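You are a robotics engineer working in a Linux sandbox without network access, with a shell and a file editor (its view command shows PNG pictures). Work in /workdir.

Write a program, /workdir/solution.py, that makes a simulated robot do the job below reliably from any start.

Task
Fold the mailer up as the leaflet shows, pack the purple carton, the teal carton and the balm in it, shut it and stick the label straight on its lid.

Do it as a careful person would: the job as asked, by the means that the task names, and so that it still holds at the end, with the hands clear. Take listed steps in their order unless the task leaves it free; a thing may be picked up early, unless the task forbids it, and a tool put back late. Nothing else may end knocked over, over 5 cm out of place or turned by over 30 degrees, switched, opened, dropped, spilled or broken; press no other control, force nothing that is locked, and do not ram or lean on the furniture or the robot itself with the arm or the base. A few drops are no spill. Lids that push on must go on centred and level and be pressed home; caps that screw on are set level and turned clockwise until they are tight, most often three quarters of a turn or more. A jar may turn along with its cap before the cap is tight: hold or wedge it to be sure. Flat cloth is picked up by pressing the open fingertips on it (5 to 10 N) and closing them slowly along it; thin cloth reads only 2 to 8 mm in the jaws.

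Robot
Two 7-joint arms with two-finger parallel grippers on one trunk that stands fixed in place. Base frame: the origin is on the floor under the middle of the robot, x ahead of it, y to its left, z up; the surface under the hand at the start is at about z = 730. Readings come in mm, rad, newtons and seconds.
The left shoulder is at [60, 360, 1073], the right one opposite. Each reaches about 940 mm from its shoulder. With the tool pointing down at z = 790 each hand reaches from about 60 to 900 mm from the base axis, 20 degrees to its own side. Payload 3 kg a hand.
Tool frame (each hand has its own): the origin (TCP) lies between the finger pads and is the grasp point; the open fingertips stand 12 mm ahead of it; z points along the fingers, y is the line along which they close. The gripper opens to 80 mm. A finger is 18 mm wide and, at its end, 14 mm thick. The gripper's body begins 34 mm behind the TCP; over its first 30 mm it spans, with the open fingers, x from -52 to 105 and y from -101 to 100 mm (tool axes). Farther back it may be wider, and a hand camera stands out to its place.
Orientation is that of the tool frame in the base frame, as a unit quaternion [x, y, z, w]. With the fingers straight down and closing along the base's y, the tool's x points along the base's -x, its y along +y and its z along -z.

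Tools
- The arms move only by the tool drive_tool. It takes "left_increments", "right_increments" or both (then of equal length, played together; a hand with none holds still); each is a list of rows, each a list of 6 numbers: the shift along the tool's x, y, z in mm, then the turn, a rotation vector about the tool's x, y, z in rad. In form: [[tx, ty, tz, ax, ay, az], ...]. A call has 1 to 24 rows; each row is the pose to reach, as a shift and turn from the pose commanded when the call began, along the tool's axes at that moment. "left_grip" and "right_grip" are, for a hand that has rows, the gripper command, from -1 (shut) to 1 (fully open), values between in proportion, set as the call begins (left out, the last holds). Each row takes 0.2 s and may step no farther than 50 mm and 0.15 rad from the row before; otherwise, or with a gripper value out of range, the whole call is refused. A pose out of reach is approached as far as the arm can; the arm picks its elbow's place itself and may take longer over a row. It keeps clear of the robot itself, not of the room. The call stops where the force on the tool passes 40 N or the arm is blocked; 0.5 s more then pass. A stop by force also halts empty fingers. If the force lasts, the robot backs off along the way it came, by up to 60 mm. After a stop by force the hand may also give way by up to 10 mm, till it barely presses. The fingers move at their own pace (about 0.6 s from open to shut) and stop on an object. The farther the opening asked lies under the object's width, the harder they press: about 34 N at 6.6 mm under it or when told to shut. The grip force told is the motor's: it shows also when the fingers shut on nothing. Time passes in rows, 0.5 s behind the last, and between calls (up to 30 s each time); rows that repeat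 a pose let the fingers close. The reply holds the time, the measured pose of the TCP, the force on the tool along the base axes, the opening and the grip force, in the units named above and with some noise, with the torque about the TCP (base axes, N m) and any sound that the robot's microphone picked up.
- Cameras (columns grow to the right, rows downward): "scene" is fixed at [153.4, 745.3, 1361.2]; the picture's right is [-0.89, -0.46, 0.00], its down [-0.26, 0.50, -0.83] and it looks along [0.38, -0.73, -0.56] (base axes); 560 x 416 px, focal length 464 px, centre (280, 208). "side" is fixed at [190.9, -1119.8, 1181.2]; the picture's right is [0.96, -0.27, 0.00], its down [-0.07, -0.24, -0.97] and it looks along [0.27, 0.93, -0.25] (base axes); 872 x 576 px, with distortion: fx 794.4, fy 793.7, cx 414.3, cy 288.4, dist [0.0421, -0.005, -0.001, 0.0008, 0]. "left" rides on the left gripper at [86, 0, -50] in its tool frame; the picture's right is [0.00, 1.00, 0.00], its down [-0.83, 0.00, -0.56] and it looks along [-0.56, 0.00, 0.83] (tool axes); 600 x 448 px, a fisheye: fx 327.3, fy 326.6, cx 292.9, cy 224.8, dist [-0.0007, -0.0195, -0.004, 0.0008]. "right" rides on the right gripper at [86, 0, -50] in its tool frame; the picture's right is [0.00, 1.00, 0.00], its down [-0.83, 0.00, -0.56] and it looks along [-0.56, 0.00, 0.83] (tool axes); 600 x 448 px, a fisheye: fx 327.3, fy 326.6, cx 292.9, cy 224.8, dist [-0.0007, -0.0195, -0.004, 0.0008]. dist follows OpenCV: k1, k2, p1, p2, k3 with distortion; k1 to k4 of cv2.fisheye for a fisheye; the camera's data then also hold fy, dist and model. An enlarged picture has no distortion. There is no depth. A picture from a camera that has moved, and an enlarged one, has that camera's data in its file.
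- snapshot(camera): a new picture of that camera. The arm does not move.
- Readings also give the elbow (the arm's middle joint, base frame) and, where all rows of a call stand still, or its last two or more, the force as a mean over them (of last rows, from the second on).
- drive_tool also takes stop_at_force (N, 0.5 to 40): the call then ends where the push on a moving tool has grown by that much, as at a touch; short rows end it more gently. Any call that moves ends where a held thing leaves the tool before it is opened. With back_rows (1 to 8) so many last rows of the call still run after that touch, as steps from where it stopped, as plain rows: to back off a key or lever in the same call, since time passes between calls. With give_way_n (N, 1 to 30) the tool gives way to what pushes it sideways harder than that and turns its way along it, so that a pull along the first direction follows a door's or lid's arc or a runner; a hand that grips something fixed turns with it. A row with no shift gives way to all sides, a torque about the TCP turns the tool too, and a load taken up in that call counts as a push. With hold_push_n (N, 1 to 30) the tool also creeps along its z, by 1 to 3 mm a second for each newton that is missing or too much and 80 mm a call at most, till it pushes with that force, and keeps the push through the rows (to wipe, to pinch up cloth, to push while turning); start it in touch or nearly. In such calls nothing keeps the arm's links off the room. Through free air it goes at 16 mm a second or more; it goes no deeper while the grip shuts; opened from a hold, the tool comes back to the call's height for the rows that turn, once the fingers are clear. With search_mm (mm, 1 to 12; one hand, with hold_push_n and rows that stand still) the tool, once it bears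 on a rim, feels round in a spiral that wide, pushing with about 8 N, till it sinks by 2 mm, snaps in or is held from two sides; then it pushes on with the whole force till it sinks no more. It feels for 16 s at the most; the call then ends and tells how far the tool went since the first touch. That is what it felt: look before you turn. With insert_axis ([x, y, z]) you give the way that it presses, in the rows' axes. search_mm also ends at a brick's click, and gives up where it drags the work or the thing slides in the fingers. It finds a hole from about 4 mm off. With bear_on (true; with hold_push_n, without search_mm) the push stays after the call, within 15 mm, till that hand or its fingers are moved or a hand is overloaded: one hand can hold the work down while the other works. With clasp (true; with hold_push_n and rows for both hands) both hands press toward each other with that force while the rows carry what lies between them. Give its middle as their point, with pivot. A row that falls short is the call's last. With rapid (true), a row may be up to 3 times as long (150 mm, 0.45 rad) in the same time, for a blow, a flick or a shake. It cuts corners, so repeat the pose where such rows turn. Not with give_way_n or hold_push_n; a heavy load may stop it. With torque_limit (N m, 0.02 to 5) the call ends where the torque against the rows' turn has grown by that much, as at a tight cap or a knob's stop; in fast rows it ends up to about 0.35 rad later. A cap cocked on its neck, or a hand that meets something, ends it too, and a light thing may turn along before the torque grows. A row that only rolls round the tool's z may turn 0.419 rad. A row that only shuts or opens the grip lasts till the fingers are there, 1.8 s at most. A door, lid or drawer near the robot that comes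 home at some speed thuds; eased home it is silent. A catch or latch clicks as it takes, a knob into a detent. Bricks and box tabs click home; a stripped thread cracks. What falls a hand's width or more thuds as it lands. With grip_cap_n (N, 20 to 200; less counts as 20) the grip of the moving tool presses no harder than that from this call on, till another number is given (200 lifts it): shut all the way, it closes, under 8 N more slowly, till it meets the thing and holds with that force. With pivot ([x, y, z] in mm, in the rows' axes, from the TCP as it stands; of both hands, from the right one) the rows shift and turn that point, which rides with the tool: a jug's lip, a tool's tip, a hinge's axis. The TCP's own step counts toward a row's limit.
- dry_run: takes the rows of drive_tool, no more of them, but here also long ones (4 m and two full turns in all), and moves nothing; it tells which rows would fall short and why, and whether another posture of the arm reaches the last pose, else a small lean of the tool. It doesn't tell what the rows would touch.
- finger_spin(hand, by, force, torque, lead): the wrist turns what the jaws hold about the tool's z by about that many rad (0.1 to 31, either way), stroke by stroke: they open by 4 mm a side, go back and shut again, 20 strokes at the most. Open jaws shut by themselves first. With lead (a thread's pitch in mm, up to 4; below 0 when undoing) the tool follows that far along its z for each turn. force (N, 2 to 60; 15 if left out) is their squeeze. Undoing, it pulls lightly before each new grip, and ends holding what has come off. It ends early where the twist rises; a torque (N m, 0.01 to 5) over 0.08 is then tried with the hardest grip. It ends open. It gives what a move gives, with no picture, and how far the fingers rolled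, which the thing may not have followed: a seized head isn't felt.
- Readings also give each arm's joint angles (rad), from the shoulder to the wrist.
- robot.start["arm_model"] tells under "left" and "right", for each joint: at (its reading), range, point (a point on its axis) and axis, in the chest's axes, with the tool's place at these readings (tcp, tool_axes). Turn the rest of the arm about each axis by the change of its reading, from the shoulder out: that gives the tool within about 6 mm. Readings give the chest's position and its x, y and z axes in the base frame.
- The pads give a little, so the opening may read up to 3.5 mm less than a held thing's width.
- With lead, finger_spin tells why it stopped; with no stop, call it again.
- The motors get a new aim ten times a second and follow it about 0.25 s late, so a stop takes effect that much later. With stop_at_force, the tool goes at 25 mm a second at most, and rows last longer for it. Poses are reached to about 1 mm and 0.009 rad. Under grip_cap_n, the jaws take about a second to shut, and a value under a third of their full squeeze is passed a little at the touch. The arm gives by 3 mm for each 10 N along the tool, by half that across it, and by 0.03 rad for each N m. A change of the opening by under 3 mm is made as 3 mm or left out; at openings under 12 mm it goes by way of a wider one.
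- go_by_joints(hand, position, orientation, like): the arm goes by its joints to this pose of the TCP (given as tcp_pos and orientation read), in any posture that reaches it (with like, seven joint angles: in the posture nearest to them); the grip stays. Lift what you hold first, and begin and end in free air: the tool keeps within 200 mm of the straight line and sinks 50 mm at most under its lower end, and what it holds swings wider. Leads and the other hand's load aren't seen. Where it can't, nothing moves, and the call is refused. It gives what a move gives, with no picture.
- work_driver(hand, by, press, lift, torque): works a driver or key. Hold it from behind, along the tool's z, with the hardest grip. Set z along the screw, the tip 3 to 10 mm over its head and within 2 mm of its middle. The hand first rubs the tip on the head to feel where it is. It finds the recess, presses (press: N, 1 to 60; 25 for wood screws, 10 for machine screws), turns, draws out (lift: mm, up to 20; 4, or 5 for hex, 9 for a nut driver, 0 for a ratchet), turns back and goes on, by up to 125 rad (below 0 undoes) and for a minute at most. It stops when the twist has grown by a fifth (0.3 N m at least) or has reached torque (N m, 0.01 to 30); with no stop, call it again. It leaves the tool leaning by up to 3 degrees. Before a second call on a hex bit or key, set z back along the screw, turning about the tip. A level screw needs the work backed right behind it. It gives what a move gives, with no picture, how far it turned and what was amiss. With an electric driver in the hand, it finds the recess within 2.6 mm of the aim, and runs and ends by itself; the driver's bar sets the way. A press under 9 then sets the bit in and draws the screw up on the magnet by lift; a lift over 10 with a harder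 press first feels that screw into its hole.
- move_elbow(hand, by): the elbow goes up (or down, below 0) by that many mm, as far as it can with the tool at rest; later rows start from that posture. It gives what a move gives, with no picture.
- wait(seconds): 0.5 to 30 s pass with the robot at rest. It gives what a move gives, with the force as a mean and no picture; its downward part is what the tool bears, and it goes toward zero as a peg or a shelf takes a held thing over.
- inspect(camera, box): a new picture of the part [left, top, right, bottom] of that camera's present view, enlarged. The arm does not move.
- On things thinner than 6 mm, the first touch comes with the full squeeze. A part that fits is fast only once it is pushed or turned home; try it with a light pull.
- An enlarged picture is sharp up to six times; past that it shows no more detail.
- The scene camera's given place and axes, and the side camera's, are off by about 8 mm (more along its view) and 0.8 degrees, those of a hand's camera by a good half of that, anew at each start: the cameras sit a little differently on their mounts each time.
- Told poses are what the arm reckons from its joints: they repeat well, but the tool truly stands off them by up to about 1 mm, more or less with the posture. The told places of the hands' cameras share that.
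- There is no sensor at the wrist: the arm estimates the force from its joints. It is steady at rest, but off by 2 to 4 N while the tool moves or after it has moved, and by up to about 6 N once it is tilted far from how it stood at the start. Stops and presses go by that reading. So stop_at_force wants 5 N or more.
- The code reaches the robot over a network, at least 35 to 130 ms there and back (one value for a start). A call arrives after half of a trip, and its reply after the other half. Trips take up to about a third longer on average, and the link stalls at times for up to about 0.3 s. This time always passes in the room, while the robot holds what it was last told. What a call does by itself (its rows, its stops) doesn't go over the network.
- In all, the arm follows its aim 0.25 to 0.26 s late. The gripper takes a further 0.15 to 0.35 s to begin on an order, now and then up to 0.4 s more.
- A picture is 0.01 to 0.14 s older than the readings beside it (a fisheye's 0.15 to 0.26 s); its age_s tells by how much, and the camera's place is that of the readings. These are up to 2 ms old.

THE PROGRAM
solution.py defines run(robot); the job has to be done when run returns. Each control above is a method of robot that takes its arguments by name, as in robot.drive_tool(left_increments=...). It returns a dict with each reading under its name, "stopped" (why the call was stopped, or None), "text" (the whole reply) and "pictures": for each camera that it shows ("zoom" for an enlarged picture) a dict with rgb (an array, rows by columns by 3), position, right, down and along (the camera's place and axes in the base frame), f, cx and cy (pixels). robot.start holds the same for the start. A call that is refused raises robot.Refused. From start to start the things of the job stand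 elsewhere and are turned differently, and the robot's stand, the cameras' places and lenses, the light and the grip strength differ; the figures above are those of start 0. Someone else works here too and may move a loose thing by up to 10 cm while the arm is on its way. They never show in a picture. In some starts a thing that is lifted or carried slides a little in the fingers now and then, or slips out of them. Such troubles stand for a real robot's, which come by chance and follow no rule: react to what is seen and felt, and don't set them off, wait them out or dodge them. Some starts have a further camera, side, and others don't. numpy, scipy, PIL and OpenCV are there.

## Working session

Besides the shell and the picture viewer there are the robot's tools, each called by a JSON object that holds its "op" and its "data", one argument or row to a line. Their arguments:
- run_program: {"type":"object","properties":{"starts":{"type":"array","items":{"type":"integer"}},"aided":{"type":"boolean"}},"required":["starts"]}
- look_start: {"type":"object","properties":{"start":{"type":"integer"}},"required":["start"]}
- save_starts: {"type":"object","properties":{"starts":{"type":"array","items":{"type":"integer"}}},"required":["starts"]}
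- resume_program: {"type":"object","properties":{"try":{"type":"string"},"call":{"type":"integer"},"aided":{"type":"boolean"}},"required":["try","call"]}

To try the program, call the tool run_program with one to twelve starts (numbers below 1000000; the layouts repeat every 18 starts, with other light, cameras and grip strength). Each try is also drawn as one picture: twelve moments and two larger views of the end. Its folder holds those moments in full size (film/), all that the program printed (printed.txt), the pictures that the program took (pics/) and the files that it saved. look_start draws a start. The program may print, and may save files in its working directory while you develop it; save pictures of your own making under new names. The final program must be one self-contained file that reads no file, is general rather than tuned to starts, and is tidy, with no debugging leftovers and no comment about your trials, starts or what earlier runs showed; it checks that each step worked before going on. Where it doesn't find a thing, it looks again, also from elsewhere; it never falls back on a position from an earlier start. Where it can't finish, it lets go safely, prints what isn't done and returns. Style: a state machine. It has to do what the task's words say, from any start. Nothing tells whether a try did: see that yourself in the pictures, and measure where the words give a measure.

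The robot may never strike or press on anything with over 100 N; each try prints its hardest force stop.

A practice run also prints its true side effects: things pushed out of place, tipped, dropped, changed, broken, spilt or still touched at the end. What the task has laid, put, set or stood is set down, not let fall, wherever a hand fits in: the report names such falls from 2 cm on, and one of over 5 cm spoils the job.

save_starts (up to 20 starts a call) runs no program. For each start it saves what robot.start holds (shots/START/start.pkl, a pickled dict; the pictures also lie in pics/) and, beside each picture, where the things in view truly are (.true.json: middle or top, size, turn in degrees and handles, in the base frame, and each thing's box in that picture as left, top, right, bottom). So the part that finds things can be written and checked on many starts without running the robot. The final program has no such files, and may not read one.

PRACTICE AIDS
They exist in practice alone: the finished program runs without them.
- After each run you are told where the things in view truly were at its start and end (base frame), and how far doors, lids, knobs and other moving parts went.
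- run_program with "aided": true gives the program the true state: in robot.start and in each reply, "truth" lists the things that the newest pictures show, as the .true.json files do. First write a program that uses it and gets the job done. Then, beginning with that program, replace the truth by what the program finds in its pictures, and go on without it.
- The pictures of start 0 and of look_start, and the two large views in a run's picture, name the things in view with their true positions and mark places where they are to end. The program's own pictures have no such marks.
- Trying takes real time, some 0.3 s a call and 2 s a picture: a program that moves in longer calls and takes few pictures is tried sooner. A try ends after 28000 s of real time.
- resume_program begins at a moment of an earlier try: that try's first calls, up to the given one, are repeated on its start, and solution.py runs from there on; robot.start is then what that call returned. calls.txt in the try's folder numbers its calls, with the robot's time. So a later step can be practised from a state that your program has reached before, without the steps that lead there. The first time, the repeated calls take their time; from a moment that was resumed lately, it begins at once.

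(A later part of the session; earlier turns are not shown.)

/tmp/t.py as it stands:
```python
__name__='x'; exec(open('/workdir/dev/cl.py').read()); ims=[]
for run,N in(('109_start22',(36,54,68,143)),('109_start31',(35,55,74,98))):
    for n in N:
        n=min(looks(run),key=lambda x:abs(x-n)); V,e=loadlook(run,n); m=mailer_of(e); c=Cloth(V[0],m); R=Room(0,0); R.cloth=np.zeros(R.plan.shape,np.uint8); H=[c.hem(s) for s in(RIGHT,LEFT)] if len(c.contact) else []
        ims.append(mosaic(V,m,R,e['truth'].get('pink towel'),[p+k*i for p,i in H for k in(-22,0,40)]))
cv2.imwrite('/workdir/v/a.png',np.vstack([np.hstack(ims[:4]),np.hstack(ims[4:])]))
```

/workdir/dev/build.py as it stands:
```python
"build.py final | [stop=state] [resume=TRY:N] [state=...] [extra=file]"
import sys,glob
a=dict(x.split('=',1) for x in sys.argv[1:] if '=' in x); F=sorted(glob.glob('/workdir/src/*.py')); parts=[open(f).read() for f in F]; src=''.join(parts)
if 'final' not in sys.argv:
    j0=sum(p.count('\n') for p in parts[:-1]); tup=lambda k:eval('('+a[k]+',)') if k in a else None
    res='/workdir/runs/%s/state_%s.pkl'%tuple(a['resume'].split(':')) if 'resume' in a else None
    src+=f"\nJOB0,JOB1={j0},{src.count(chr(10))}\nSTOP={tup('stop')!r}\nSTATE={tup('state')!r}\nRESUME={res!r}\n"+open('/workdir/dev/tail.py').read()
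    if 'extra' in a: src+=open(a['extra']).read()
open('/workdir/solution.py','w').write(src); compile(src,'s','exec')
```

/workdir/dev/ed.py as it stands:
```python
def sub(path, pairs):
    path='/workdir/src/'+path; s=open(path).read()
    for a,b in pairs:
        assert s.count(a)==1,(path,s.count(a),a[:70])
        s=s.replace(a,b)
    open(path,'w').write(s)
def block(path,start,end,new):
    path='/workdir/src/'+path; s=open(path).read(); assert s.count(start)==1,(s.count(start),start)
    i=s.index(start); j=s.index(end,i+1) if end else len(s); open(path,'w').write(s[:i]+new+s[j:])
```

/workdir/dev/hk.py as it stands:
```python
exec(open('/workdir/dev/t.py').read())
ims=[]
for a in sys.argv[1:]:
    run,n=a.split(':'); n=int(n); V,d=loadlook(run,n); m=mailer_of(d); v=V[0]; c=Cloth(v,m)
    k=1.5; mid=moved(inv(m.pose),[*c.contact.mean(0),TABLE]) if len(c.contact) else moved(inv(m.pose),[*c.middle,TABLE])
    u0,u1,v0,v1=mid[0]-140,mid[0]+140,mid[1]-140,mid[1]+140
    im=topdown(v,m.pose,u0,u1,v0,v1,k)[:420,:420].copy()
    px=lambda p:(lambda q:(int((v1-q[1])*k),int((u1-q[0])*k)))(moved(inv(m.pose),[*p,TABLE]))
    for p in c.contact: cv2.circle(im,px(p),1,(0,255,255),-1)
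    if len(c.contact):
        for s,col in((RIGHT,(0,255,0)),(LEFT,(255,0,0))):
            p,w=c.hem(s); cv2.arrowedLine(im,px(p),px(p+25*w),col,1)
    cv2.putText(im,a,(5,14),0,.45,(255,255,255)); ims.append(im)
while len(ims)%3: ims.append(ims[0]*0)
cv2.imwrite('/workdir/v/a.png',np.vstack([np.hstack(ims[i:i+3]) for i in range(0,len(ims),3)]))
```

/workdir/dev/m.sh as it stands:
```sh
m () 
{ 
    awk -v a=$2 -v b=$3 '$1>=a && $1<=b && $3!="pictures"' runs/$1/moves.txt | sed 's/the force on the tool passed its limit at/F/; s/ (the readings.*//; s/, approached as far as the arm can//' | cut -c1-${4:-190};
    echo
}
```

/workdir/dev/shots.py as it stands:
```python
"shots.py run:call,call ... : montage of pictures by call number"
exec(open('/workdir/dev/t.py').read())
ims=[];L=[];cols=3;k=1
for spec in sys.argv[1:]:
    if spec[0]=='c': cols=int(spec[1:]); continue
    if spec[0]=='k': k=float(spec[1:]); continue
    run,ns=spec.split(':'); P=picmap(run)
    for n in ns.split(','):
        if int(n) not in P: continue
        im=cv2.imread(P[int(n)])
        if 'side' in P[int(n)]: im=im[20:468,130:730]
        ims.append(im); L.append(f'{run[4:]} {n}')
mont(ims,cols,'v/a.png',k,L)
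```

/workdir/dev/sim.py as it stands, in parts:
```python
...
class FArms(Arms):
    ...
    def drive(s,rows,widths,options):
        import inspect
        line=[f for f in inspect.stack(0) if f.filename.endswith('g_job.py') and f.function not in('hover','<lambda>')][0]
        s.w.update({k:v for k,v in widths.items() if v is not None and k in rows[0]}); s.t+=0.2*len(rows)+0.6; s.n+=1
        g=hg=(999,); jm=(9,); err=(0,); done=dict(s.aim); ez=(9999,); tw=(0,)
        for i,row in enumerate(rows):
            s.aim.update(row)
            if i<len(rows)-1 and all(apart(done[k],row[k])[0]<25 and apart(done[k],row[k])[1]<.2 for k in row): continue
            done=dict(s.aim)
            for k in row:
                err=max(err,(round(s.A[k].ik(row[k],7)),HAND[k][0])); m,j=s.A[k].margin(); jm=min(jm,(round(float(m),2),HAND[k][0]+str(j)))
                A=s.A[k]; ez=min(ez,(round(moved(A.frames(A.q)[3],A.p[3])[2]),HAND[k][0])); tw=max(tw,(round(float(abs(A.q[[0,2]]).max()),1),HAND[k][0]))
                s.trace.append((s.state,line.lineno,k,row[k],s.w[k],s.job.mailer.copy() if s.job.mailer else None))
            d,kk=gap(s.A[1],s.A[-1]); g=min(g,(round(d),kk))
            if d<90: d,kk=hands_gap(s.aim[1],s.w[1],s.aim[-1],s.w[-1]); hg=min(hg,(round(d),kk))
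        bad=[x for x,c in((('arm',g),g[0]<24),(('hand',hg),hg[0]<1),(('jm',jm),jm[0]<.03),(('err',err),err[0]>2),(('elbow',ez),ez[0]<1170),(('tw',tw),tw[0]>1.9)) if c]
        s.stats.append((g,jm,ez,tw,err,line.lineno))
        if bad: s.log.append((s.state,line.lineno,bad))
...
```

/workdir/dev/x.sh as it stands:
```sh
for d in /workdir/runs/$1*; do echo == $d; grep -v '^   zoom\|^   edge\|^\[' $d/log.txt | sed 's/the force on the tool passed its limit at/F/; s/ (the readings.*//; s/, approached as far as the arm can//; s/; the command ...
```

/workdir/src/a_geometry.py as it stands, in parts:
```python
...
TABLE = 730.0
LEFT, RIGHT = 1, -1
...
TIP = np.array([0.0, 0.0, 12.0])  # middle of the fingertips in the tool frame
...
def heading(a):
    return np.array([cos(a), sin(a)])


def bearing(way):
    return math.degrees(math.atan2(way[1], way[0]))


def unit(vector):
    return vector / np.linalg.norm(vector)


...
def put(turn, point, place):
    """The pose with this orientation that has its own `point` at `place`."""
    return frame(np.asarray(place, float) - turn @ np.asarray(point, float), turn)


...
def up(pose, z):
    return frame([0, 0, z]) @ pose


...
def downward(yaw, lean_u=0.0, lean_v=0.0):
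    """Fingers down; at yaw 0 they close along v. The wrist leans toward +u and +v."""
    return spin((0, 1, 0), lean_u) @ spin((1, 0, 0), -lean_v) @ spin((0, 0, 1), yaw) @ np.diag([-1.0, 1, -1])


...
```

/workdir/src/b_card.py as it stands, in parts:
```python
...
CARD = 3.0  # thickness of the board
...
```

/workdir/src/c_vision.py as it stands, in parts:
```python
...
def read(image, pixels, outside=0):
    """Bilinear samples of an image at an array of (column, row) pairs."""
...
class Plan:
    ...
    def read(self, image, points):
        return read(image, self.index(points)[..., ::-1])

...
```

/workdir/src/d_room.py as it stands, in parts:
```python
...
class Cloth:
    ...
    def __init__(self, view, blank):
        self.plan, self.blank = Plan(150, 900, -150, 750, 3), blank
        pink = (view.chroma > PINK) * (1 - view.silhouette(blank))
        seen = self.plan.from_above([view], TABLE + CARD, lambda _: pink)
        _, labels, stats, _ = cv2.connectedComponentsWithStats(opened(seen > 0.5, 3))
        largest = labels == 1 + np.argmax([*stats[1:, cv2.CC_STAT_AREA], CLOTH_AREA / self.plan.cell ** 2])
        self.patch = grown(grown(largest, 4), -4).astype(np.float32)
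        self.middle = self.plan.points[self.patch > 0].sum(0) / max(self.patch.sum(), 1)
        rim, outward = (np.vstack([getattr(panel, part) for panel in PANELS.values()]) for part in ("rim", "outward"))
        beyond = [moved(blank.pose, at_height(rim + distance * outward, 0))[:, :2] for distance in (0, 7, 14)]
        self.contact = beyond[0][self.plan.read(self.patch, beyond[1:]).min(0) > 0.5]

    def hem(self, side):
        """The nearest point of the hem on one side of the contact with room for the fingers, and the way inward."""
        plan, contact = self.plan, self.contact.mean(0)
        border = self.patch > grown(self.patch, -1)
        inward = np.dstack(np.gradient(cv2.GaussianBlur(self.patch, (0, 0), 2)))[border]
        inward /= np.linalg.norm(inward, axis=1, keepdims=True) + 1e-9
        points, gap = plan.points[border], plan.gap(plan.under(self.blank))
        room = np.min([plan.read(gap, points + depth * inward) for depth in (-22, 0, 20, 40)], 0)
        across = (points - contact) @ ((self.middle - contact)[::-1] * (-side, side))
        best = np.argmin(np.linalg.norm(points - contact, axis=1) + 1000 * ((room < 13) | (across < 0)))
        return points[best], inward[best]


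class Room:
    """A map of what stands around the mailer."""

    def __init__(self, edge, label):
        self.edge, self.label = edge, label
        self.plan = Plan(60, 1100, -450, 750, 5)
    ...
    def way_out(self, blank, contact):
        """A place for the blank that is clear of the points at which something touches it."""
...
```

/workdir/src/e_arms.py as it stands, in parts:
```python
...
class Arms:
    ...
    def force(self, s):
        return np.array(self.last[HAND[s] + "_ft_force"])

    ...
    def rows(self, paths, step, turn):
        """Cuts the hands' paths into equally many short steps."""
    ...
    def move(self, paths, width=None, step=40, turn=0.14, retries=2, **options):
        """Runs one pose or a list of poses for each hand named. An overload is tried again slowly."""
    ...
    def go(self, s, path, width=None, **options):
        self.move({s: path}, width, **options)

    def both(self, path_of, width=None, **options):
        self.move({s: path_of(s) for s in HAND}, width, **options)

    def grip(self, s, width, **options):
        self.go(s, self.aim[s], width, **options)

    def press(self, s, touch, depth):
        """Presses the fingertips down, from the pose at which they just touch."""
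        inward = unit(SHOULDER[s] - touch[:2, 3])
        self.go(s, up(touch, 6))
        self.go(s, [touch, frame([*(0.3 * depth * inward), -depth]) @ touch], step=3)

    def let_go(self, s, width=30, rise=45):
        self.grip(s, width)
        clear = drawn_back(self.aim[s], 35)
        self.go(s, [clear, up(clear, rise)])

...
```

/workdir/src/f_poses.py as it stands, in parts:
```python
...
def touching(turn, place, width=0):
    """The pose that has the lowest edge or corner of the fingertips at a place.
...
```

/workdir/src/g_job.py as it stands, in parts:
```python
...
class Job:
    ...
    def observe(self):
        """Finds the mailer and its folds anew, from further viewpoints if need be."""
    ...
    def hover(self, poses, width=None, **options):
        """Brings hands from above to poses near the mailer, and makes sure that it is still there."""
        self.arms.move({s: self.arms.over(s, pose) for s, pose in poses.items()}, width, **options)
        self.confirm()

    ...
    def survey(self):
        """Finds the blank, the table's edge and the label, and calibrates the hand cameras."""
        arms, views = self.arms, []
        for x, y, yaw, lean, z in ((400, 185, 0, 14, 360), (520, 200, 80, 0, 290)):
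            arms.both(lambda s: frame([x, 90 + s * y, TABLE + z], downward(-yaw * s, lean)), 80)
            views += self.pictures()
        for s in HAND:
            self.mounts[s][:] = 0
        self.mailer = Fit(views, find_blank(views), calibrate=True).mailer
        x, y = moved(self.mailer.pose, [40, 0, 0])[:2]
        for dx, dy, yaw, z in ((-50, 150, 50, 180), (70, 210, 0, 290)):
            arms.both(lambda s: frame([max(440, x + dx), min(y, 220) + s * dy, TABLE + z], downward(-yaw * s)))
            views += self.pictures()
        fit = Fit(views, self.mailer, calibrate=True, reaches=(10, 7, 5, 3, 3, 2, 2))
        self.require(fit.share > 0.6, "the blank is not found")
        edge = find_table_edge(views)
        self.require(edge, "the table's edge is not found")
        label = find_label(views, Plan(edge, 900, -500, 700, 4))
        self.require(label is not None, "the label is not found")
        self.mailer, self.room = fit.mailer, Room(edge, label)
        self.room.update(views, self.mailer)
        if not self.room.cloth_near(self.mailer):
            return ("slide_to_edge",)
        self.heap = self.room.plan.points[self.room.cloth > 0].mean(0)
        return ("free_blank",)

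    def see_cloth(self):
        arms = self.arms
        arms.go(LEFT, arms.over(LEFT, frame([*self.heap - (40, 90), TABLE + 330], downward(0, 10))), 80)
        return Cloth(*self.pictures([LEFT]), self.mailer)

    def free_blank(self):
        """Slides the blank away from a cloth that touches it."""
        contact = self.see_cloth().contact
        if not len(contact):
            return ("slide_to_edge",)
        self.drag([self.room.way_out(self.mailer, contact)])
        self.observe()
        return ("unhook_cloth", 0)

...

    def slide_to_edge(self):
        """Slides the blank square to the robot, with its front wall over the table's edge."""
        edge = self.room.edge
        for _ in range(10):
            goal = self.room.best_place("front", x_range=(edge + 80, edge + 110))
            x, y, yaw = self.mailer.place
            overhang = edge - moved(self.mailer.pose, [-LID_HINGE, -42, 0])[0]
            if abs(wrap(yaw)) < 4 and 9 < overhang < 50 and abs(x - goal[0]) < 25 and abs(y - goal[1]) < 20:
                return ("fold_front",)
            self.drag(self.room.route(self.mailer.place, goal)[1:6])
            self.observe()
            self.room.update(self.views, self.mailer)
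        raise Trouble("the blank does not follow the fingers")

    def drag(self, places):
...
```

View /workdir/v/a.png

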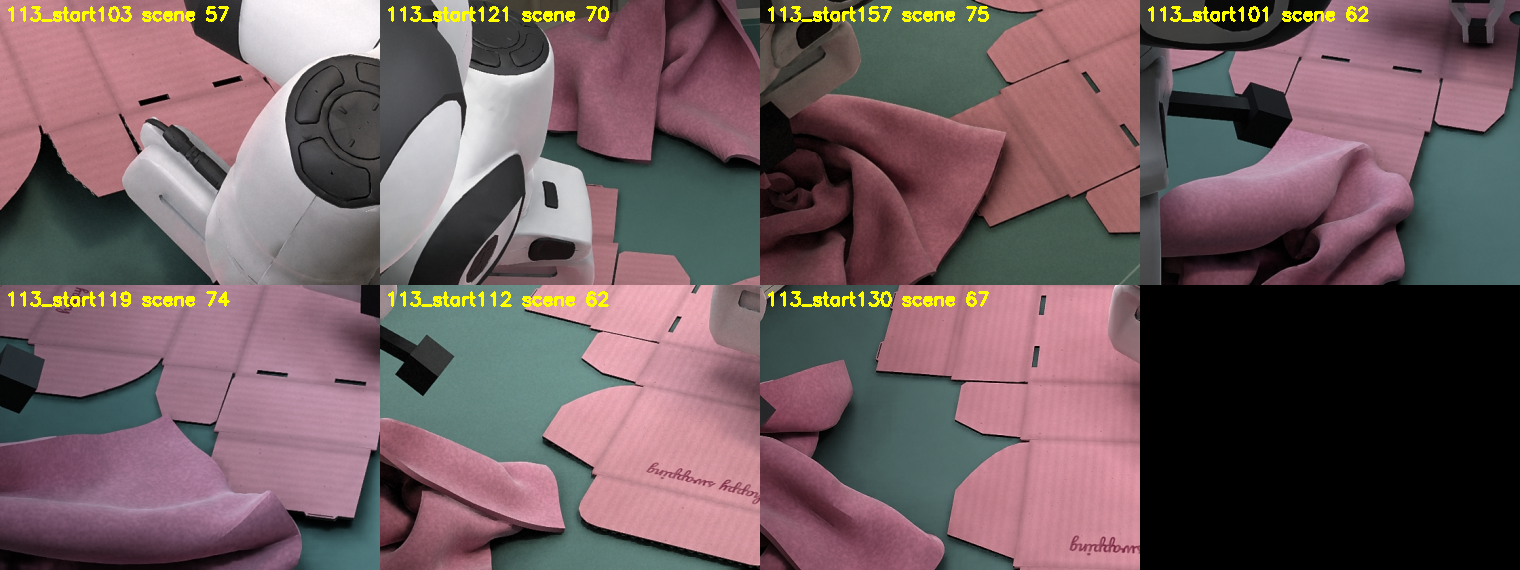

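```bash
cd /workdir && python - <<'E'
exec(open('/workdir/dev/ed.py').read())
sub('d_room.py',[
('''        self.contact = beyond[0][self.plan.read(self.patch, beyond[1:]).min(0) > 0.5]
''','''        touched = self.plan.read(self.patch, beyond[1:]).min(0) > 0.5
        self.contact, self.outward = beyond[0][touched], (beyond[1] - beyond[0])[touched]
'''),
('''        return points[best], inward[best]
''','''        return points[best], inward[best]

    def along_rim(self, point, inward):
        """The way in which the rim runs into the cloth near a point of the hem."""
        nearest = np.argsort(np.linalg.norm(self.contact - point, axis=1))[:3]
        along = heading(bearing(self.outward[nearest].sum(0)) + 90)
        return along if along @ inward > 0 else -along
''')])
sub('g_job.py',[('return ("free_blank",)','return ("free_blank", 0)')])
block('g_job.py','    def free_blank(self):','    def slide_to_edge','''    def free_blank(self, attempt):
        """Slides the blank away from a cloth that touches it."""
        contact = self.see_cloth().contact
        if not len(contact):
            return ("slide_to_edge",)
        self.drag([self.room.way_out(self.mailer, contact)])
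        self.observe()
        return ("unhook_cloth", attempt)

    def unhook_cloth(self, attempt):
        """If the cloth has come along, one hand holds the blank while the other peels the hem back onto its heap."""
        arms, cloth = self.arms, self.see_cloth()
        if not len(cloth.contact) or attempt == 4:
            return ("slide_to_edge",)
        point, inward = cloth.hem(LEFT if attempt == 2 else RIGHT)
        along, back = cloth.along_rim(point, inward), unit(self.heap - cloth.contact.mean(0))

        def hem(place, z):
            return put(downward(bearing(inward) % 180 - 90), TIP, [*place, TABLE + z])

        def peeled(distance, z):
            return hem(point + 7 * inward + distance * along, z)

        hold = touching(downward(90, 8, -15), [*cloth.contact.mean(0) - 200 * back, TABLE + CARD])
        self.hover({LEFT: peeled(0, 90), RIGHT: up(hold, 90)}, {LEFT: 50, RIGHT: 0})
        arms.move({LEFT: peeled(0, 20), RIGHT: up(hold, 20)}, step=15)
        arms.go(LEFT, peeled(0, 0), step=4)
        arms.grip(LEFT, 0)
        arms.go(LEFT, peeled(0, 10))
        arms.press(RIGHT, hold, 8)
        path = [peeled(*p) for p in ((8, 26), (25, 38), (60, 48), (130, 55))]
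        arms.pull(LEFT, path + [hem(self.heap + 30 * back, 100), hem(self.heap + 20 * back, 55)], 14)
        arms.grip(LEFT, 50)
        arms.both(lambda s: up(arms.aim[s], 90), step=15)
        self.observe()
        return ("free_blank", attempt + 1)

''')
sub('e_arms.py',[('''    def let_go(self''','''    def pull(self, s, path, limit):
        """Follows a path bit by bit, as long as the force on the hand stays under a limit."""
        for row in self.rows({s: path}, 18, 0.14):
            self.move(row, step=9)
            if np.linalg.norm(self.force(s)) > limit:
                return

    def let_go(self''')])
E
python dev/build.py stop="'fold_front'" && echo ok
```

```text
ok
```

{"op": "run_program", "data": {
  "starts": [22,29,31,101],
  "aided": true
}}

```text
start 22: the program ran to its end; ended at 188 s after 144 calls; force stops 0; side effects: none; picture: runs/114_start22/film.png
truly, at the start (base frame, mm): mailer middle [452.0, 220.0, 732.0], turned 18.0 degrees; purple carton middle [682.0, -126.0, 749.0], turned -138.0 degrees; mailer inside top [450.0, 223.0, 733.0], turned 18.0 degrees; teal carton middle [646.0, -83.0, 749.0], turned -140.0 degrees; balm middle [610.0, -40.0, 747.0], turned -143.0 degrees; label middle [395.0, -143.0, 805.0], turned -112.0 degrees; label feeder middle [430.0, -157.0, 767.0], turned -112.0 degrees; swatch stick middle [524.0, -318.0, 748.0], turned 89.0 degrees; goods board middle [646.0, -83.0, 733.0], turned -140.0 degrees; swatch stick middle [558.0, -318.0, 748.0], turned 90.0 degrees; swatch stick middle [591.0, -318.0, 748.0], turned 91.0 degrees; swatch stick middle [629.0, -318.0, 748.0], turned 89.0 degrees; mailer front wall middle [480.0, 131.0, 732.0], turned to -0.0 degrees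 (shut 90.0, open 0.0); stick rest middle [610.0, -320.0, 737.0], turned -90.0 degrees; swatch stick middle [663.0, -318.0, 748.0], turned 90.0 degrees; mailer right outer wall middle [575.0, 259.0, 732.0], turned to -0.3 degrees (shut 90.0, open 0.0)
truly, at the end (base frame, mm): mailer middle [359.0, 181.0, 732.0], turned -89.0 degrees; purple carton middle [682.0, -126.0, 749.0], turned -138.0 degrees; mailer inside top [363.0, 181.0, 733.0], turned -89.0 degrees; teal carton middle [646.0, -83.0, 749.0], turned -140.0 degrees; balm middle [610.0, -40.0, 747.0], turned -143.0 degrees; label middle [394.0, -144.0, 805.0], turned -112.0 degrees; label feeder middle [429.0, -158.0, 767.0], turned -112.0 degrees; mailer left back ear middle [449.0, 305.0, 732.0], turned to 0.0 degrees (shut 90.0, open 0.0); mailer right back ear middle [453.0, 60.0, 732.0], turned to 0.3 degrees (shut 90.0, open 0.0); mailer right inner wall middle [363.0, -18.0, 732.0], turned to 0.0 degrees (shut 90.0, open 0.0); mailer left inner wall middle [355.0, 380.0, 732.0], turned to -0.0 degrees (shut 90.0, open 0.0); mailer right wall top middle [363.0, 16.0, 732.0], turned to 0.1 degrees (shut 90.0, open 0.0); mailer left wall top middle [356.0, 346.0, 732.0], turned to 0.1 degrees (shut 90.0, open 0.0); mailer right outer wall middle [362.0, 51.0, 732.0], turned to 0.0 degrees (shut 90.0, open 0.0); mailer left outer wall middle [357.0, 311.0, 732.0], turned to 0.0 degrees (shut 90.0, open 0.0); mailer left lid wing middle [543.0, 295.0, 732.0], turned to 0.1 degrees (shut 90.0, open 0.0)
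truly, parts that move: mailer front wall turns from 90 (shut) to 0 (open) degrees: -0 at the start, -0 to -0 on the way, 0 at the end; mailer right outer wall turns from 90 (shut) to 0 (open) degrees: -0.3 at the start, -0.3 to 0 on the way, 0 at the end; mailer back wall turns from 90 (shut) to 0 (open) degrees: 0.7 at the start, -0.1 to 0.7 on the way, -0 at the end; mailer left back ear turns from 90 (shut) to 0 (open) degrees: 0 at the start, 0 to 1.5 on the way, 0 at the end; mailer lid turns from 90 (shut) to 0 (open) degrees: 1.2 at the start, 0 to 10.1 on the way, 0 at the end; mailer left outer wall turns from 90 (shut) to 0 (open) degrees: 0.2 at the start, 0 to 1.5 on the way, 0 at the end; mailer left lid wing turns from 90 (shut) to 0 (open) degrees: -0 at the start, -0 to 0.1 on the way, 0.1 at the end; mailer left wall top turns from 90 (shut) to 0 (open) degrees: -0 at the start, -0 to 0.1 on the way, 0.1 at the end

start 29: the program ran to its end; ended at 168 s after 143 calls; force stops 0; side effects: none; picture: runs/114_start29/film.png
truly, at the start (base frame, mm): mailer middle [455.0, 212.0, 732.0], turned -98.0 degrees; purple carton middle [692.0, -166.0, 749.0], turned -89.0 degrees; mailer inside top [459.0, 212.0, 733.0], turned -98.0 degrees; teal carton middle [635.0, -164.0, 749.0], turned -91.0 degrees; balm middle [579.0, -163.0, 747.0], turned -94.0 degrees; label middle [354.0, -224.0, 805.0], turned -71.0 degrees; swatch stick middle [524.0, -368.0, 748.0], turned 89.0 degrees; swatch stick middle [558.0, -368.0, 748.0], turned 90.0 degrees; label feeder middle [389.0, -211.0, 767.0], turned -71.0 degrees; swatch stick middle [592.0, -368.0, 748.0], turned 91.0 degrees; swatch stick middle [629.0, -368.0, 748.0],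 turned 89.0 degrees; stick rest middle [610.0, -370.0, 737.0], turned -90.0 degrees; swatch stick middle [663.0, -368.0, 748.0], turned 90.0 degrees; goods board middle [635.0, -164.0, 733.0], turned -91.0 degrees; mailer back wall middle [547.0, 200.0, 732.0], turned to -0.2 degrees (shut 90.0, open 0.0); swatch stick middle [697.0, -368.0, 748.0], turned 91.0 degrees
truly, at the end (base frame, mm): mailer middle [357.0, 132.0, 732.0], turned -90.0 degrees; purple carton middle [692.0, -166.0, 749.0], turned -89.0 degrees; mailer inside top [361.0, 132.0, 733.0], turned -90.0 degrees; teal carton middle [635.0, -164.0, 749.0], turned -91.0 degrees; balm middle [579.0, -163.0, 747.0], turned -94.0 degrees; label middle [354.0, -224.0, 805.0], turned -71.0 degrees; mailer right back ear middle [447.0, 9.0, 732.0], turned to 0.1 degrees (shut 90.0, open 0.0); label feeder middle [389.0, -211.0, 767.0], turned -71.0 degrees; mailer left back ear middle [449.0, 253.0, 732.0], turned to 0.0 degrees (shut 90.0, open 0.0); mailer left inner wall middle [358.0, 331.0, 732.0], turned to 0.4 degrees (shut 90.0, open 0.0); mailer right inner wall middle [355.0, -67.0, 732.0], turned to 0.1 degrees (shut 90.0, open 0.0); mailer left wall top middle [358.0, 297.0, 732.0], turned to 0.7 degrees (shut 90.0, open 0.0); mailer right wall top middle [355.0, -33.0, 732.0], turned to 0.1 degrees (shut 90.0, open 0.0); mailer right outer wall middle [356.0, 2.0, 732.0], turned to 0.0 degrees (shut 90.0, open 0.0); mailer left outer wall middle [358.0, 262.0, 732.0], turned to 0.0 degrees (shut 90.0, open 0.0); mailer right lid wing middle [541.0, 20.0, 732.0], turned to 0.3 degrees (shut 90.0, open 0.0)
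truly, parts that move: mailer back wall turns from 90 (shut) to 0 (open) degrees: -0.2 at the start, -0.6 to 1.6 on the way, -0 at the end; mailer front wall turns from 90 (shut) to 0 (open) degrees: 0 at the start, 0 to 2.5 on the way, 0 at the end; mailer left front ear turns from 90 (shut) to 0 (open) degrees: -0 at the start, -0 to -0 on the way, 0 at the end; mailer left outer wall turns from 90 (shut) to 0 (open) degrees: 1.4 at the start, -0.2 to 9.1 on the way, 0 at the end; mailer right inner wall turns from 90 (shut) to 0 (open) degrees: 0.1 at the start, 0.1 to 0.1 on the way, 0.1 at the end; mailer left wall top turns from 90 (shut) to 0 (open) degrees: 1.5 at the start, -0.5 to 4.2 on the way, 0.7 at the end; mailer left inner wall turns from 90 (shut) to 0 (open) degrees: 1.3 at the start, -0.4 to 3.5 on the way, 0.4 at the end; mailer right wall top turns from 90 (shut) to 0 (open) degrees: 0.1 at the start, 0.1 to 0.1 on the way, 0.1 at the end

start 31: the program ran to its end; ended at 200 s after 168 calls; force stops 0; side effects: none; picture: runs/114_start31/film.png
truly, at the start (base frame, mm): mailer middle [452.0, 232.0, 732.0], turned -106.0 degrees; purple carton middle [698.0, -30.0, 749.0], turned -73.0 degrees; mailer inside top [455.0, 231.0, 733.0], turned -106.0 degrees; teal carton middle [643.0, -45.0, 749.0], turned -75.0 degrees; balm middle [589.0, -60.0, 747.0], turned -78.0 degrees; label middle [372.0, -163.0, 805.0], turned -83.0 degrees; mailer back wall middle [541.0, 206.0, 732.0], turned to -0.1 degrees (shut 90.0, open 0.0); mailer front wall middle [363.0, 258.0, 732.0], turned to -0.0 degrees (shut 90.0, open 0.0); mailer right outer wall middle [415.0, 107.0, 732.0], turned to 0.2 degrees (shut 90.0, open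 0.0); mailer right back ear middle [506.0, 89.0, 732.0], turned to 0.1 degrees (shut 90.0, open 0.0); mailer left outer wall middle [488.0, 357.0, 732.0], turned to 1.0 degrees (shut 90.0, open 0.0); mailer left back ear middle [574.0, 324.0, 732.0], turned to -0.0 degrees (shut 90.0, open 0.0); mailer right front ear middle [330.0, 140.0, 732.0], turned to 0.1 degrees (shut 90.0, open 0.0); mailer right wall top middle [406.0, 74.0, 732.0], turned to -0.0 degrees (shut 90.0, open 0.0); mailer left front ear middle [398.0, 375.0, 732.0], turned to -0.0 degrees (shut 90.0, open 0.0); mailer lid middle [629.0, 181.0, 732.0], turned to 0.1 degrees (shut 90.0, open 0.0)
truly, at the end (base frame, mm): mailer middle [405.0, 175.0, 732.0], turned -90.0 degrees; purple carton middle [698.0, -30.0, 749.0], turned -73.0 degrees; mailer inside top [409.0, 175.0, 733.0], turned -90.0 degrees; teal carton middle [643.0, -45.0, 749.0], turned -75.0 degrees; balm middle [589.0, -60.0, 747.0], turned -78.0 degrees; label middle [372.0, -163.0, 805.0], turned -83.0 degrees; mailer left inner wall middle [405.0, 374.0, 739.0], turned to 1.0 degrees (shut 90.0, open 0.0); label feeder middle [410.0, -158.0, 767.0], turned -83.0 degrees; mailer left wall top middle [405.0, 340.0, 735.0], turned to 0.8 degrees (shut 90.0, open 0.0); mailer right inner wall middle [406.0, -24.0, 732.0], turned to 0.0 degrees (shut 90.0, open 0.0); mailer right wall top middle [406.0, 10.0, 732.0], turned to 0.1 degrees (shut 90.0, open 0.0); mailer left outer wall middle [405.0, 305.0, 733.0], turned to 3.4 degrees (shut 90.0, open 0.0); mailer right outer wall middle [406.0, 45.0, 732.0], turned to 0.0 degrees (shut 90.0, open 0.0); mailer left back ear middle [497.0, 298.0, 732.0], turned to 0.2 degrees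 (shut 90.0, open 0.0); mailer right back ear middle [498.0, 53.0, 732.0], turned to 0.0 degrees (shut 90.0, open 0.0); pink towel middle [551.0, 529.0, 751.0], its own corners [[666.0, 562.0, 733.0], [510.0, 551.0, 733.0], [476.0, 416.0, 736.0], [647.0, 484.0, 733.0]], 29% lying open
truly, parts that move: mailer back wall turns from 90 (shut) to 0 (open) degrees: -0.1 at the start, -1.1 to 0.1 on the way, 0 at the end; mailer front wall turns from 90 (shut) to 0 (open) degrees: -0 at the start, -0.6 to 2.3 on the way, -0.3 at the end; mailer right outer wall turns from 90 (shut) to 0 (open) degrees: 0.2 at the start, -0.1 to 1.1 on the way, 0 at the end; mailer right back ear turns from 90 (shut) to 0 (open) degrees: 0.1 at the start, -0 to 0.1 on the way, 0 at the end; mailer left outer wall turns from 90 (shut) to 0 (open) degrees: 1 at the start, -0 to 18.6 on the way, 3.4 at the end; mailer left back ear turns from 90 (shut) to 0 (open) degrees: -0 at the start, -0 to 0.2 on the way, 0.2 at the end; mailer right front ear turns from 90 (shut) to 0 (open) degrees: 0.1 at the start, 0.1 to 0.6 on the way, 0.6 at the end; mailer right wall top turns from 90 (shut) to 0 (open) degrees: -0 at the start, -0 to 0.1 on the way, 0.1 at the end

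start 101: the program ran to its end; ended at 536 s after 400 calls; force stops 17, the hardest at 72 N; side effects: none; picture: runs/114_start101/film.png
truly, at the start (base frame, mm): mailer middle [455.0, 212.0, 732.0], turned -98.0 degrees; purple carton middle [692.0, -166.0, 749.0], turned -89.0 degrees; mailer inside top [459.0, 212.0, 733.0], turned -98.0 degrees; teal carton middle [635.0, -164.0, 749.0], turned -91.0 degrees; balm middle [579.0, -163.0, 747.0], turned -94.0 degrees; label middle [354.0, -224.0, 805.0], turned -71.0 degrees; label feeder middle [389.0, -211.0, 767.0], turned -71.0 degrees; goods board middle [635.0, -164.0, 733.0], turned -91.0 degrees; swatch stick middle [524.0, -368.0, 748.0], turned 89.0 degrees; swatch stick middle [558.0, -368.0, 748.0], turned 90.0 degrees; swatch stick middle [592.0, -368.0, 748.0], turned 91.0 degrees; swatch stick middle [629.0, -368.0, 748.0], turned 89.0 degrees; swatch stick middle [663.0, -368.0, 748.0], turned 90.0 degrees; stick rest middle [610.0, -370.0, 737.0], turned -90.0 degrees; mailer back wall middle [547.0, 200.0, 732.0], turned to -0.2 degrees (shut 90.0, open 0.0); swatch stick middle [697.0, -368.0, 748.0], turned 91.0 degrees
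truly, at the end (base frame, mm): mailer middle [359.0, 134.0, 732.0], turned -89.0 degrees; purple carton middle [701.0, -172.0, 749.0], turned -83.0 degrees; mailer inside top [363.0, 134.0, 733.0], turned -89.0 degrees; teal carton middle [645.0, -177.0, 749.0], turned -86.0 degrees; balm middle [589.0, -180.0, 747.0], turned -89.0 degrees; label middle [326.0, -257.0, 805.0], turned -64.0 degrees; mailer right back ear middle [452.0, 13.0, 732.0], turned to 0.3 degrees (shut 90.0, open 0.0); mailer left back ear middle [449.0, 257.0, 732.0], turned to 0.0 degrees (shut 90.0, open 0.0); mailer right inner wall middle [361.0, -65.0, 732.0], turned to -0.0 degrees (shut 90.0, open 0.0); mailer left inner wall middle [356.0, 333.0, 732.0], turned to 0.4 degrees (shut 90.0, open 0.0); mailer right wall top middle [361.0, -31.0, 732.0], turned to 0.1 degrees (shut 90.0, open 0.0); mailer left wall top middle [357.0, 299.0, 732.0], turned to 0.3 degrees (shut 90.0, open 0.0); pink towel middle [489.0, 469.0, 746.0], its own corners [[575.0, 436.0, 750.0], [584.0, 573.0, 735.0], [363.0, 414.0, 733.0], [526.0, 316.0, 733.0]], 35% lying open; mailer right outer wall middle [360.0, 4.0, 732.0], turned to 0.0 degrees (shut 90.0, open 0.0); mailer left outer wall middle [357.0, 264.0, 732.0], turned to 0.0 degrees (shut 90.0, open 0.0); mailer left lid wing middle [543.0, 247.0, 732.0], turned to 0.7 degrees (shut 90.0, open 0.0)
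truly, parts that move: mailer back wall turns from 90 (shut) to 0 (open) degrees: -0.2 at the start, -1.2 to 0.3 on the way, -0 at the end; mailer front wall turns from 90 (shut) to 0 (open) degrees: 0 at the start, 0 to 6.6 on the way, 0 at the end; mailer left front ear turns from 90 (shut) to 0 (open) degrees: -0 at the start, -0 to 1.4 on the way, 0.5 at the end; mailer left outer wall turns from 90 (shut) to 0 (open) degrees: 1.4 at the start, -0 to 13.3 on the way, 0 at the end; mailer right inner wall turns from 90 (shut) to 0 (open) degrees: 0.1 at the start, 0 to 0.1 on the way, -0 at the end; mailer left wall top turns from 90 (shut) to 0 (open) degrees: 1.5 at the start, 0.2 to 6.7 on the way, 0.3 at the end; mailer right wall top turns from 90 (shut) to 0 (open) degrees: 0.1 at the start, 0 to 0.4 on the way, 0.1 at the end; mailer left inner wall turns from 90 (shut) to 0 (open) degrees: 1.3 at the start, 0.2 to 6.2 on the way, 0.4 at the end
```

```bash
cd /workdir; sh dev/x.sh 114 150
```

```text
== /workdir/runs/114_start101
   cloth 19 30 [534.2 486.2] [509, 485, 753]
   see 32 [437 128.7 -7.5] s0.87 d0.4 err[-1 -0.3 0.5]
   cloth 35 29 [528.5 441] [505, 441, 748]
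   ! 52 unhook_cloth 240 stopped in row 2 (right hand): F 40 N
   see 61 [452.1 145.7 -3.4] s0.89 d0.4 err[-0.9 -0.3 -0.4]
   cloth 64 23 [533.3 454.2] [511, 444, 748]
   see 76 [370.9 107.7 -4.3] s0.89 d0.4 err[-1.1 -0.3 -0.3]
   cloth 79 16 [504.4 425.6] [475, 418, 746]
   see 87 [370.7 107.4 -4.3] s0.89 d0.4 err[-1.3 -0.6 -0.3]
   ! 99 unhook_cloth 240 stopped in row 2 (right hand): F 44 N
   see 131 [395 166.2 27.4] s0.77 d0.3 err[-1 -0.8 0.4]
   cloth 134 56 [696.3 275.7] [499, 363, 890]
   ! 140 drag 269 stopped in row 4 (left hand): F 45 N
   ! 141 drag 269 stopped in row 7 (left hand): F 50 N
   shot 143
free_blank: the arm was stopped: stopped in row 7 (left hand): F 50 N
   see 152 [405.3 165.8 30] s0.78 d0.3 err[-0.7 -0.2 0]
   cloth 155 47 [441.3 395.7] [417, 341, 748]
   ! 162 drag 270 stopped in row 2 (left hand): F 40 N
   ! 163 drag 270 stopped in row 7 (left hand): F 53 N
   shot 165
free_blank: the arm was stopped: stopped in row 7 (left hand): F 53 N
   see 173 [417.7 155.2 30.4] s0.76 d0.3 err[-1.3 -0.8 0.4]
   cloth 176 47 [455 385] [432, 331, 747]
   ! 183 drag 270 stopped in row 11 (right hand): F 46 N
   see 190 [411.9 76.9 30] s0.76 d0.3 err[-1.1 -1.1 0]
   cloth 193 49 [451.7 305.6] [427, 249, 746]
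   see 242 [411.4 76.5 30.1] s0.77 d0.3 err[-0.6 -0.5 0.1]
   cloth 245 47 [498.9 406.6] [492, 404, 740]
   ! 251 drag 269 stopped in row 4 (left hand): F 59 N
   ! 252 drag 269 stopped in row 3 (left hand): F 72 N
   shot 254
free_blank: the arm was stopped: stopped in row 3 (left hand): F 72 N
   see 261 [418.4 75.1 32.5] s0.78 d0.3 err[-0.6 -0.9 0.5]
   cloth 264 44 [500.4 410.1] [494, 404, 740]
   ! 270 drag 269 stopped in row 4 (left hand): F 62 N
   ! 271 drag 269 stopped in row 3 (left hand): F 71 N
   shot 273
free_blank: the arm was stopped: stopped in row 3 (left hand): F 71 N
   see 282 [425.3 74.5 34.8] s0.80 d0.3 err[-0.7 -0.5 -0.2]
   cloth 285 40 [501.8 413.8] [495, 404, 740]
   ! 292 drag 270 stopped in row 1 (left hand): F 50 N
   ! 293 drag 270 stopped in row 4 (right hand): F 40 N
   shot 295
free_blank: the arm was stopped: stopped in row 4 (right hand): F 40 N
   see 303 [434.1 72.7 37.7] s0.81 d0.3 err[-0.9 -0.3 -0.3]
   cloth 306 38 [503.1 417.8] [497, 403, 740]
   ! 312 drag 269 stopped in row 4 (left hand): F 56 N
   ! 314 drag 270 stopped in row 1 (left hand): F 68 N
   ! 316 drag 270 stopped in row 9 (right hand): F 40 N
   ! 318 drag 272 stopped in row 1 (left hand): F 60 N
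   see 325 [408.6 43.7 39.1] s0.76 d0.3 err[-0.4 -0.3 0.1]
   cloth 328 48 [488.2 391.8] [482, 381, 738]
   see 367 [407.2 43.1 39.1] s0.99 d0.3 err[-0.8 0.1 0.1]
   cloth 370 0 [489.5 453] [488, 469, 746]
   see 385 [367.1 127.7 9.1] s0.99 d0.4 err[-0.9 0.7 0.1]
   see 398 [357.5 134.7 0.8] s0.96 d0.4 err[-1.5 0.7 -0.2]
   towel [] [[489, 469, 746]]
END [400 536s/1801]
== /workdir/runs/114_start22
   cloth 19 19 [541.8 534.7] [511, 535, 754]
   see 32 [431.2 152.5 107.8] s0.90 d0.3 err[0.2 -1.5 -0.2]
   cloth 35 19 [535 503] [506, 506, 749]
   see 70 [445.7 168.4 118.5] s0.99 d0.3 err[0.7 -0.6 -0.5]
   cloth 73 4 [527.2 527.8] [520, 531, 751]
   see 85 [437.7 119.3 118.6] s0.99 d0.3 err[0.7 -0.7 -0.4]
   cloth 88 0 [526.9 527.7] [520, 531, 751]
   see 100 [431.8 124 88.8] s0.99 d0.3 err[-0.2 -1 -0.2]
   see 114 [414.1 148.1 58.2] s0.99 d0.3 err[0.1 -0.9 0.2]
   see 128 [401.6 167.8 27.9] s0.99 d0.3 err[0.6 -1.2 -0.1]
   see 142 [360 179.6 1] s1.00 d0.3 err[1 -1.4 0]
   towel [] [[520, 531, 751]]
END [144 188s/342]
== /workdir/runs/114_start29
   cloth 19 30 [534.9 486.2] [509, 485, 753]
   see 32 [436.7 128.9 -7.8] s0.91 d0.4 err[-1.3 -0.1 0.2]
   cloth 35 29 [529.2 440.9] [505, 441, 748]
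   see 69 [439.5 131.3 -5.3] s0.93 d0.3 err[-0.5 -0.7 -0.3]
   cloth 72 19 [524.5 466.5] [522, 468, 751]
   see 84 [355.5 92.3 -5.9] s0.89 d0.4 err[-0.5 0.3 0.1]
   cloth 87 23 [508.5 431.8] [501, 434, 745]
   see 126 [357.9 84.4 -8.8] s0.97 d0.3 err[-0.1 1.4 0.2]
   cloth 129 0 [552 502.4] [549, 504, 751]
   see 141 [355.7 131.9 -0.5] s1.00 d0.4 err[-1.3 -0.1 -0.5]
   towel [] [[549, 504, 751]]
END [143 168s/356]
== /workdir/runs/114_start31
   cloth 19 16 [578.4 528.2] [559, 535, 753]
   see 32 [404 197.6 -16.1] s0.93 d0.3 err[0 0.6 -0.1]
   cloth 35 8 [569.5 513.1] [552, 525, 750]
   see 68 [424.9 245.3 -3.8] s0.86 d0.3 err[-1.1 -0.7 0.2] lo=0/8
   cloth 71 26 [540.7 511.2] [516, 516, 747]
   see 84 [401.9 187.9 -3.8] s0.92 d0.3 err[-1.1 -0.1 0.2]
   cloth 87 11 [525.7 500.3] [513, 509, 745]
   see 96 [401.8 187.8 -3.8] s0.92 d0.3 err[-1.2 -0.2 0.2]
   see 136 [417.7 209.1 6.8] s0.95 d0.3 err[-0.3 -0.9 -0.2]
   cloth 139 5 [553.7 518.9] [551, 530, 751]
   see 151 [402.1 167.5 6.7] s0.95 d0.3 err[-0.9 -0.5 -0.3]
   cloth 154 0 [553.5 518.5] [551, 529, 751]
   see 166 [405 174.5 0.2] s0.95 d0.3 err[-0 -0.5 0.2]
   towel [] [[551, 529, 751]]
END [168 200s/476]
```

```bash
cd /workdir && . dev/m.sh; m 114_start101 88 133 100 | sed 's/unhook_cloth//' | awk 'NR<9 || NR%3==0 || NR>33'; for r in 114_start22 114_start29 114_start31 114_start101; do grep -h "unhook_cloth 23[56] " runs/$r/moves.txt | cut -d' ' -f1,6- | tr '\n' ' '; echo; grep -h "unhook_cloth 240 " runs/$r/moves.txt | sed -E 's/.*F\[([^]]*)\].*/\1/' | awk '{printf "%d ", sqrt($1*$1+$2*$2+$3*$3)}'; echo; done; python dev/hk.py 114_start101:64 114_start101:79 114_start29:72 114_start29:87 114_start31:71 114_start31:87
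```

```text
88 117 confirm 158  L[71 238 91] F[1 -1 1] w50.0 R[-122 78 97] F[-1 2 4] w0.0
89 119  234  L[71 237 21] F[0 1 1] w50.0 R[-122 78 27] F[-1 1 2] w0.0
90 120  235  L[71 238 3] F[-1 0 10] w50.0
91 126  236  L[72 239 3] F[0 2 9] w6.5
92 127  237  L[70 237 11] F[0 0 -1] w6.2
93 128  238  R[-122 78 13] F[1 2 2] w0.0
94 129  238  R[-122 77 6] F[-1 1 17] w0.0
95 130  240  L[63 240 26] F[0 0 -1] w6.2
96 132  240  L[56 244 32] F[1 -1 1] w6.2
99 135  240  L[34 255 44] F[0 1 0] w6.2 stopped in row 2 (right hand): F 44 N
102 139  240  L[16 261 48] F[5 1 0] w6.2
105 142  240  L[-33 280 54] F[5 1 0] w6.2
108 145  240  L[-22 304 61] F[1 0 0] w6.2
111 148  240  L[20 332 70] F[0 0 0] w6.2
114 151  240  L[62 359 79] F[-1 0 0] w6.2
117 154  240  L[104 386 88] F[0 -1 0] w6.2
120 157  240  L[145 415 97] F[-1 -1 0] w6.2
121 158  240  L[160 424 100] F[-1 -1 0] w6.2
122 160  240  L[157 421 85] F[0 0 3] w6.2
123 160  240  L[156 418 70] F[1 1 2] w6.2
124 162  240  L[153 416 56] F[1 1 1] w6.2
125 164  241  L[153 416 56] F[1 1 1] w50.0
126 165  242  L[154 416 145] F[0 1 -1] w50.0 R[-122 74 89] F[1 3 1] w0.0
127 169 withdraw 103  L[64 202 259] F[1 0 0] w80.0 R[95 -199 258] F[0 2 0] w80.0
128 171 withdraw 106  L[65 202 260] F[0 1 2] w80.0 q[0.26, -0.38, -0.12, 2.66, -0.05, 0.85, -1.22]
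132 176 see_cloth 206  L[203 164 318] F[0 -1 0] w80.0

41 L[206 -157 4] F[0 4 10] w49.7 42 L[206 -159 4] F[-1 0 9] w3.7 
1 2 1 2 3 7 1 1 1 1 1 1 2 1 1 1 1 1 2 
41 L[81 217 4] F[-3 2 8] w50.0 42 L[81 218 4] F[-1 3 7] w2.8 93 L[86 222 4] F[-2 1 16] w50.4 94 L[85 223 5] F[1 2 3] w4.2 
3 3 3 3 2 4 3 3 1 1 3 2 2 2 3 3 2 2 2 1 4 1 2 2 3 3 3 3 2 2 2 2 3 2 2 3 2 1 1 
41 L[63 248 3] F[-2 -1 10] w49.3 42 L[63 248 4] F[-1 3 8] w4.3 99 L[73 245 7] F[-4 -1 18] w49.3 100 L[74 246 7] F[-2 6 16] w2.9 
1 0 1 2 1 2 3 2 1 2 2 5 11 10 11 14 2 3 2 2 2 1 1 2 1 1 2 2 3 2 2 2 2 1 2 1 1 2 1 1 1 1 1 
41 L[82 217 3] F[-2 0 9] w49.8 42 L[82 217 4] F[-1 1 8] w3.0 90 L[71 238 3] F[-1 0 10] w50.0 91 L[72 239 3] F[0 2 9] w6.5 199 L[159 233 5] F[0 4 18] w49.8 200 L[161 232 5] F[1 -2 18] w6.0 334 L[330 83 3] F[1 1 10] w50.0 335 L[331 83 3] F[-1 -1 9] w5.2 
1 1 2 2 2 7 1 17 4 14 1 1 2 6 1 18 3 5 6 5 5 3 2 1 1 1 0 1 2 1 1 1 1 1 1 1 1 3 2 1 1 1 1 1 1 1 1 2 1 1 1 0 1 1 1 1 1 2 0 1 1 0 1 2 1 1 1 1 1 2 2 2 1 2 1 1 3 1 2 1 1 2 1 1 1 1 1 2 1 1 1 1 1 1 
```

View /workdir/v/a.png

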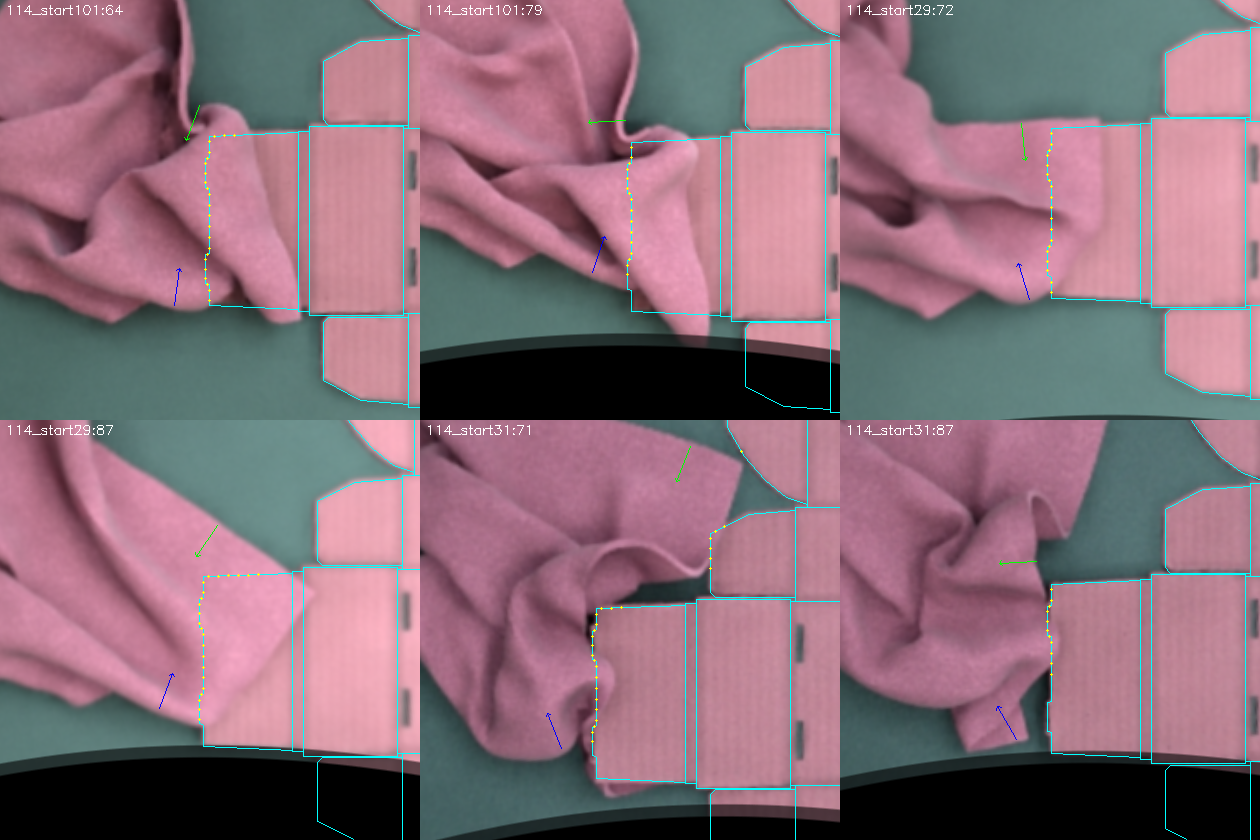

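```bash
cd /workdir && python dev/shots.py 114_start101:130,131,134 c3 k.8
```

```text
(no output)
```

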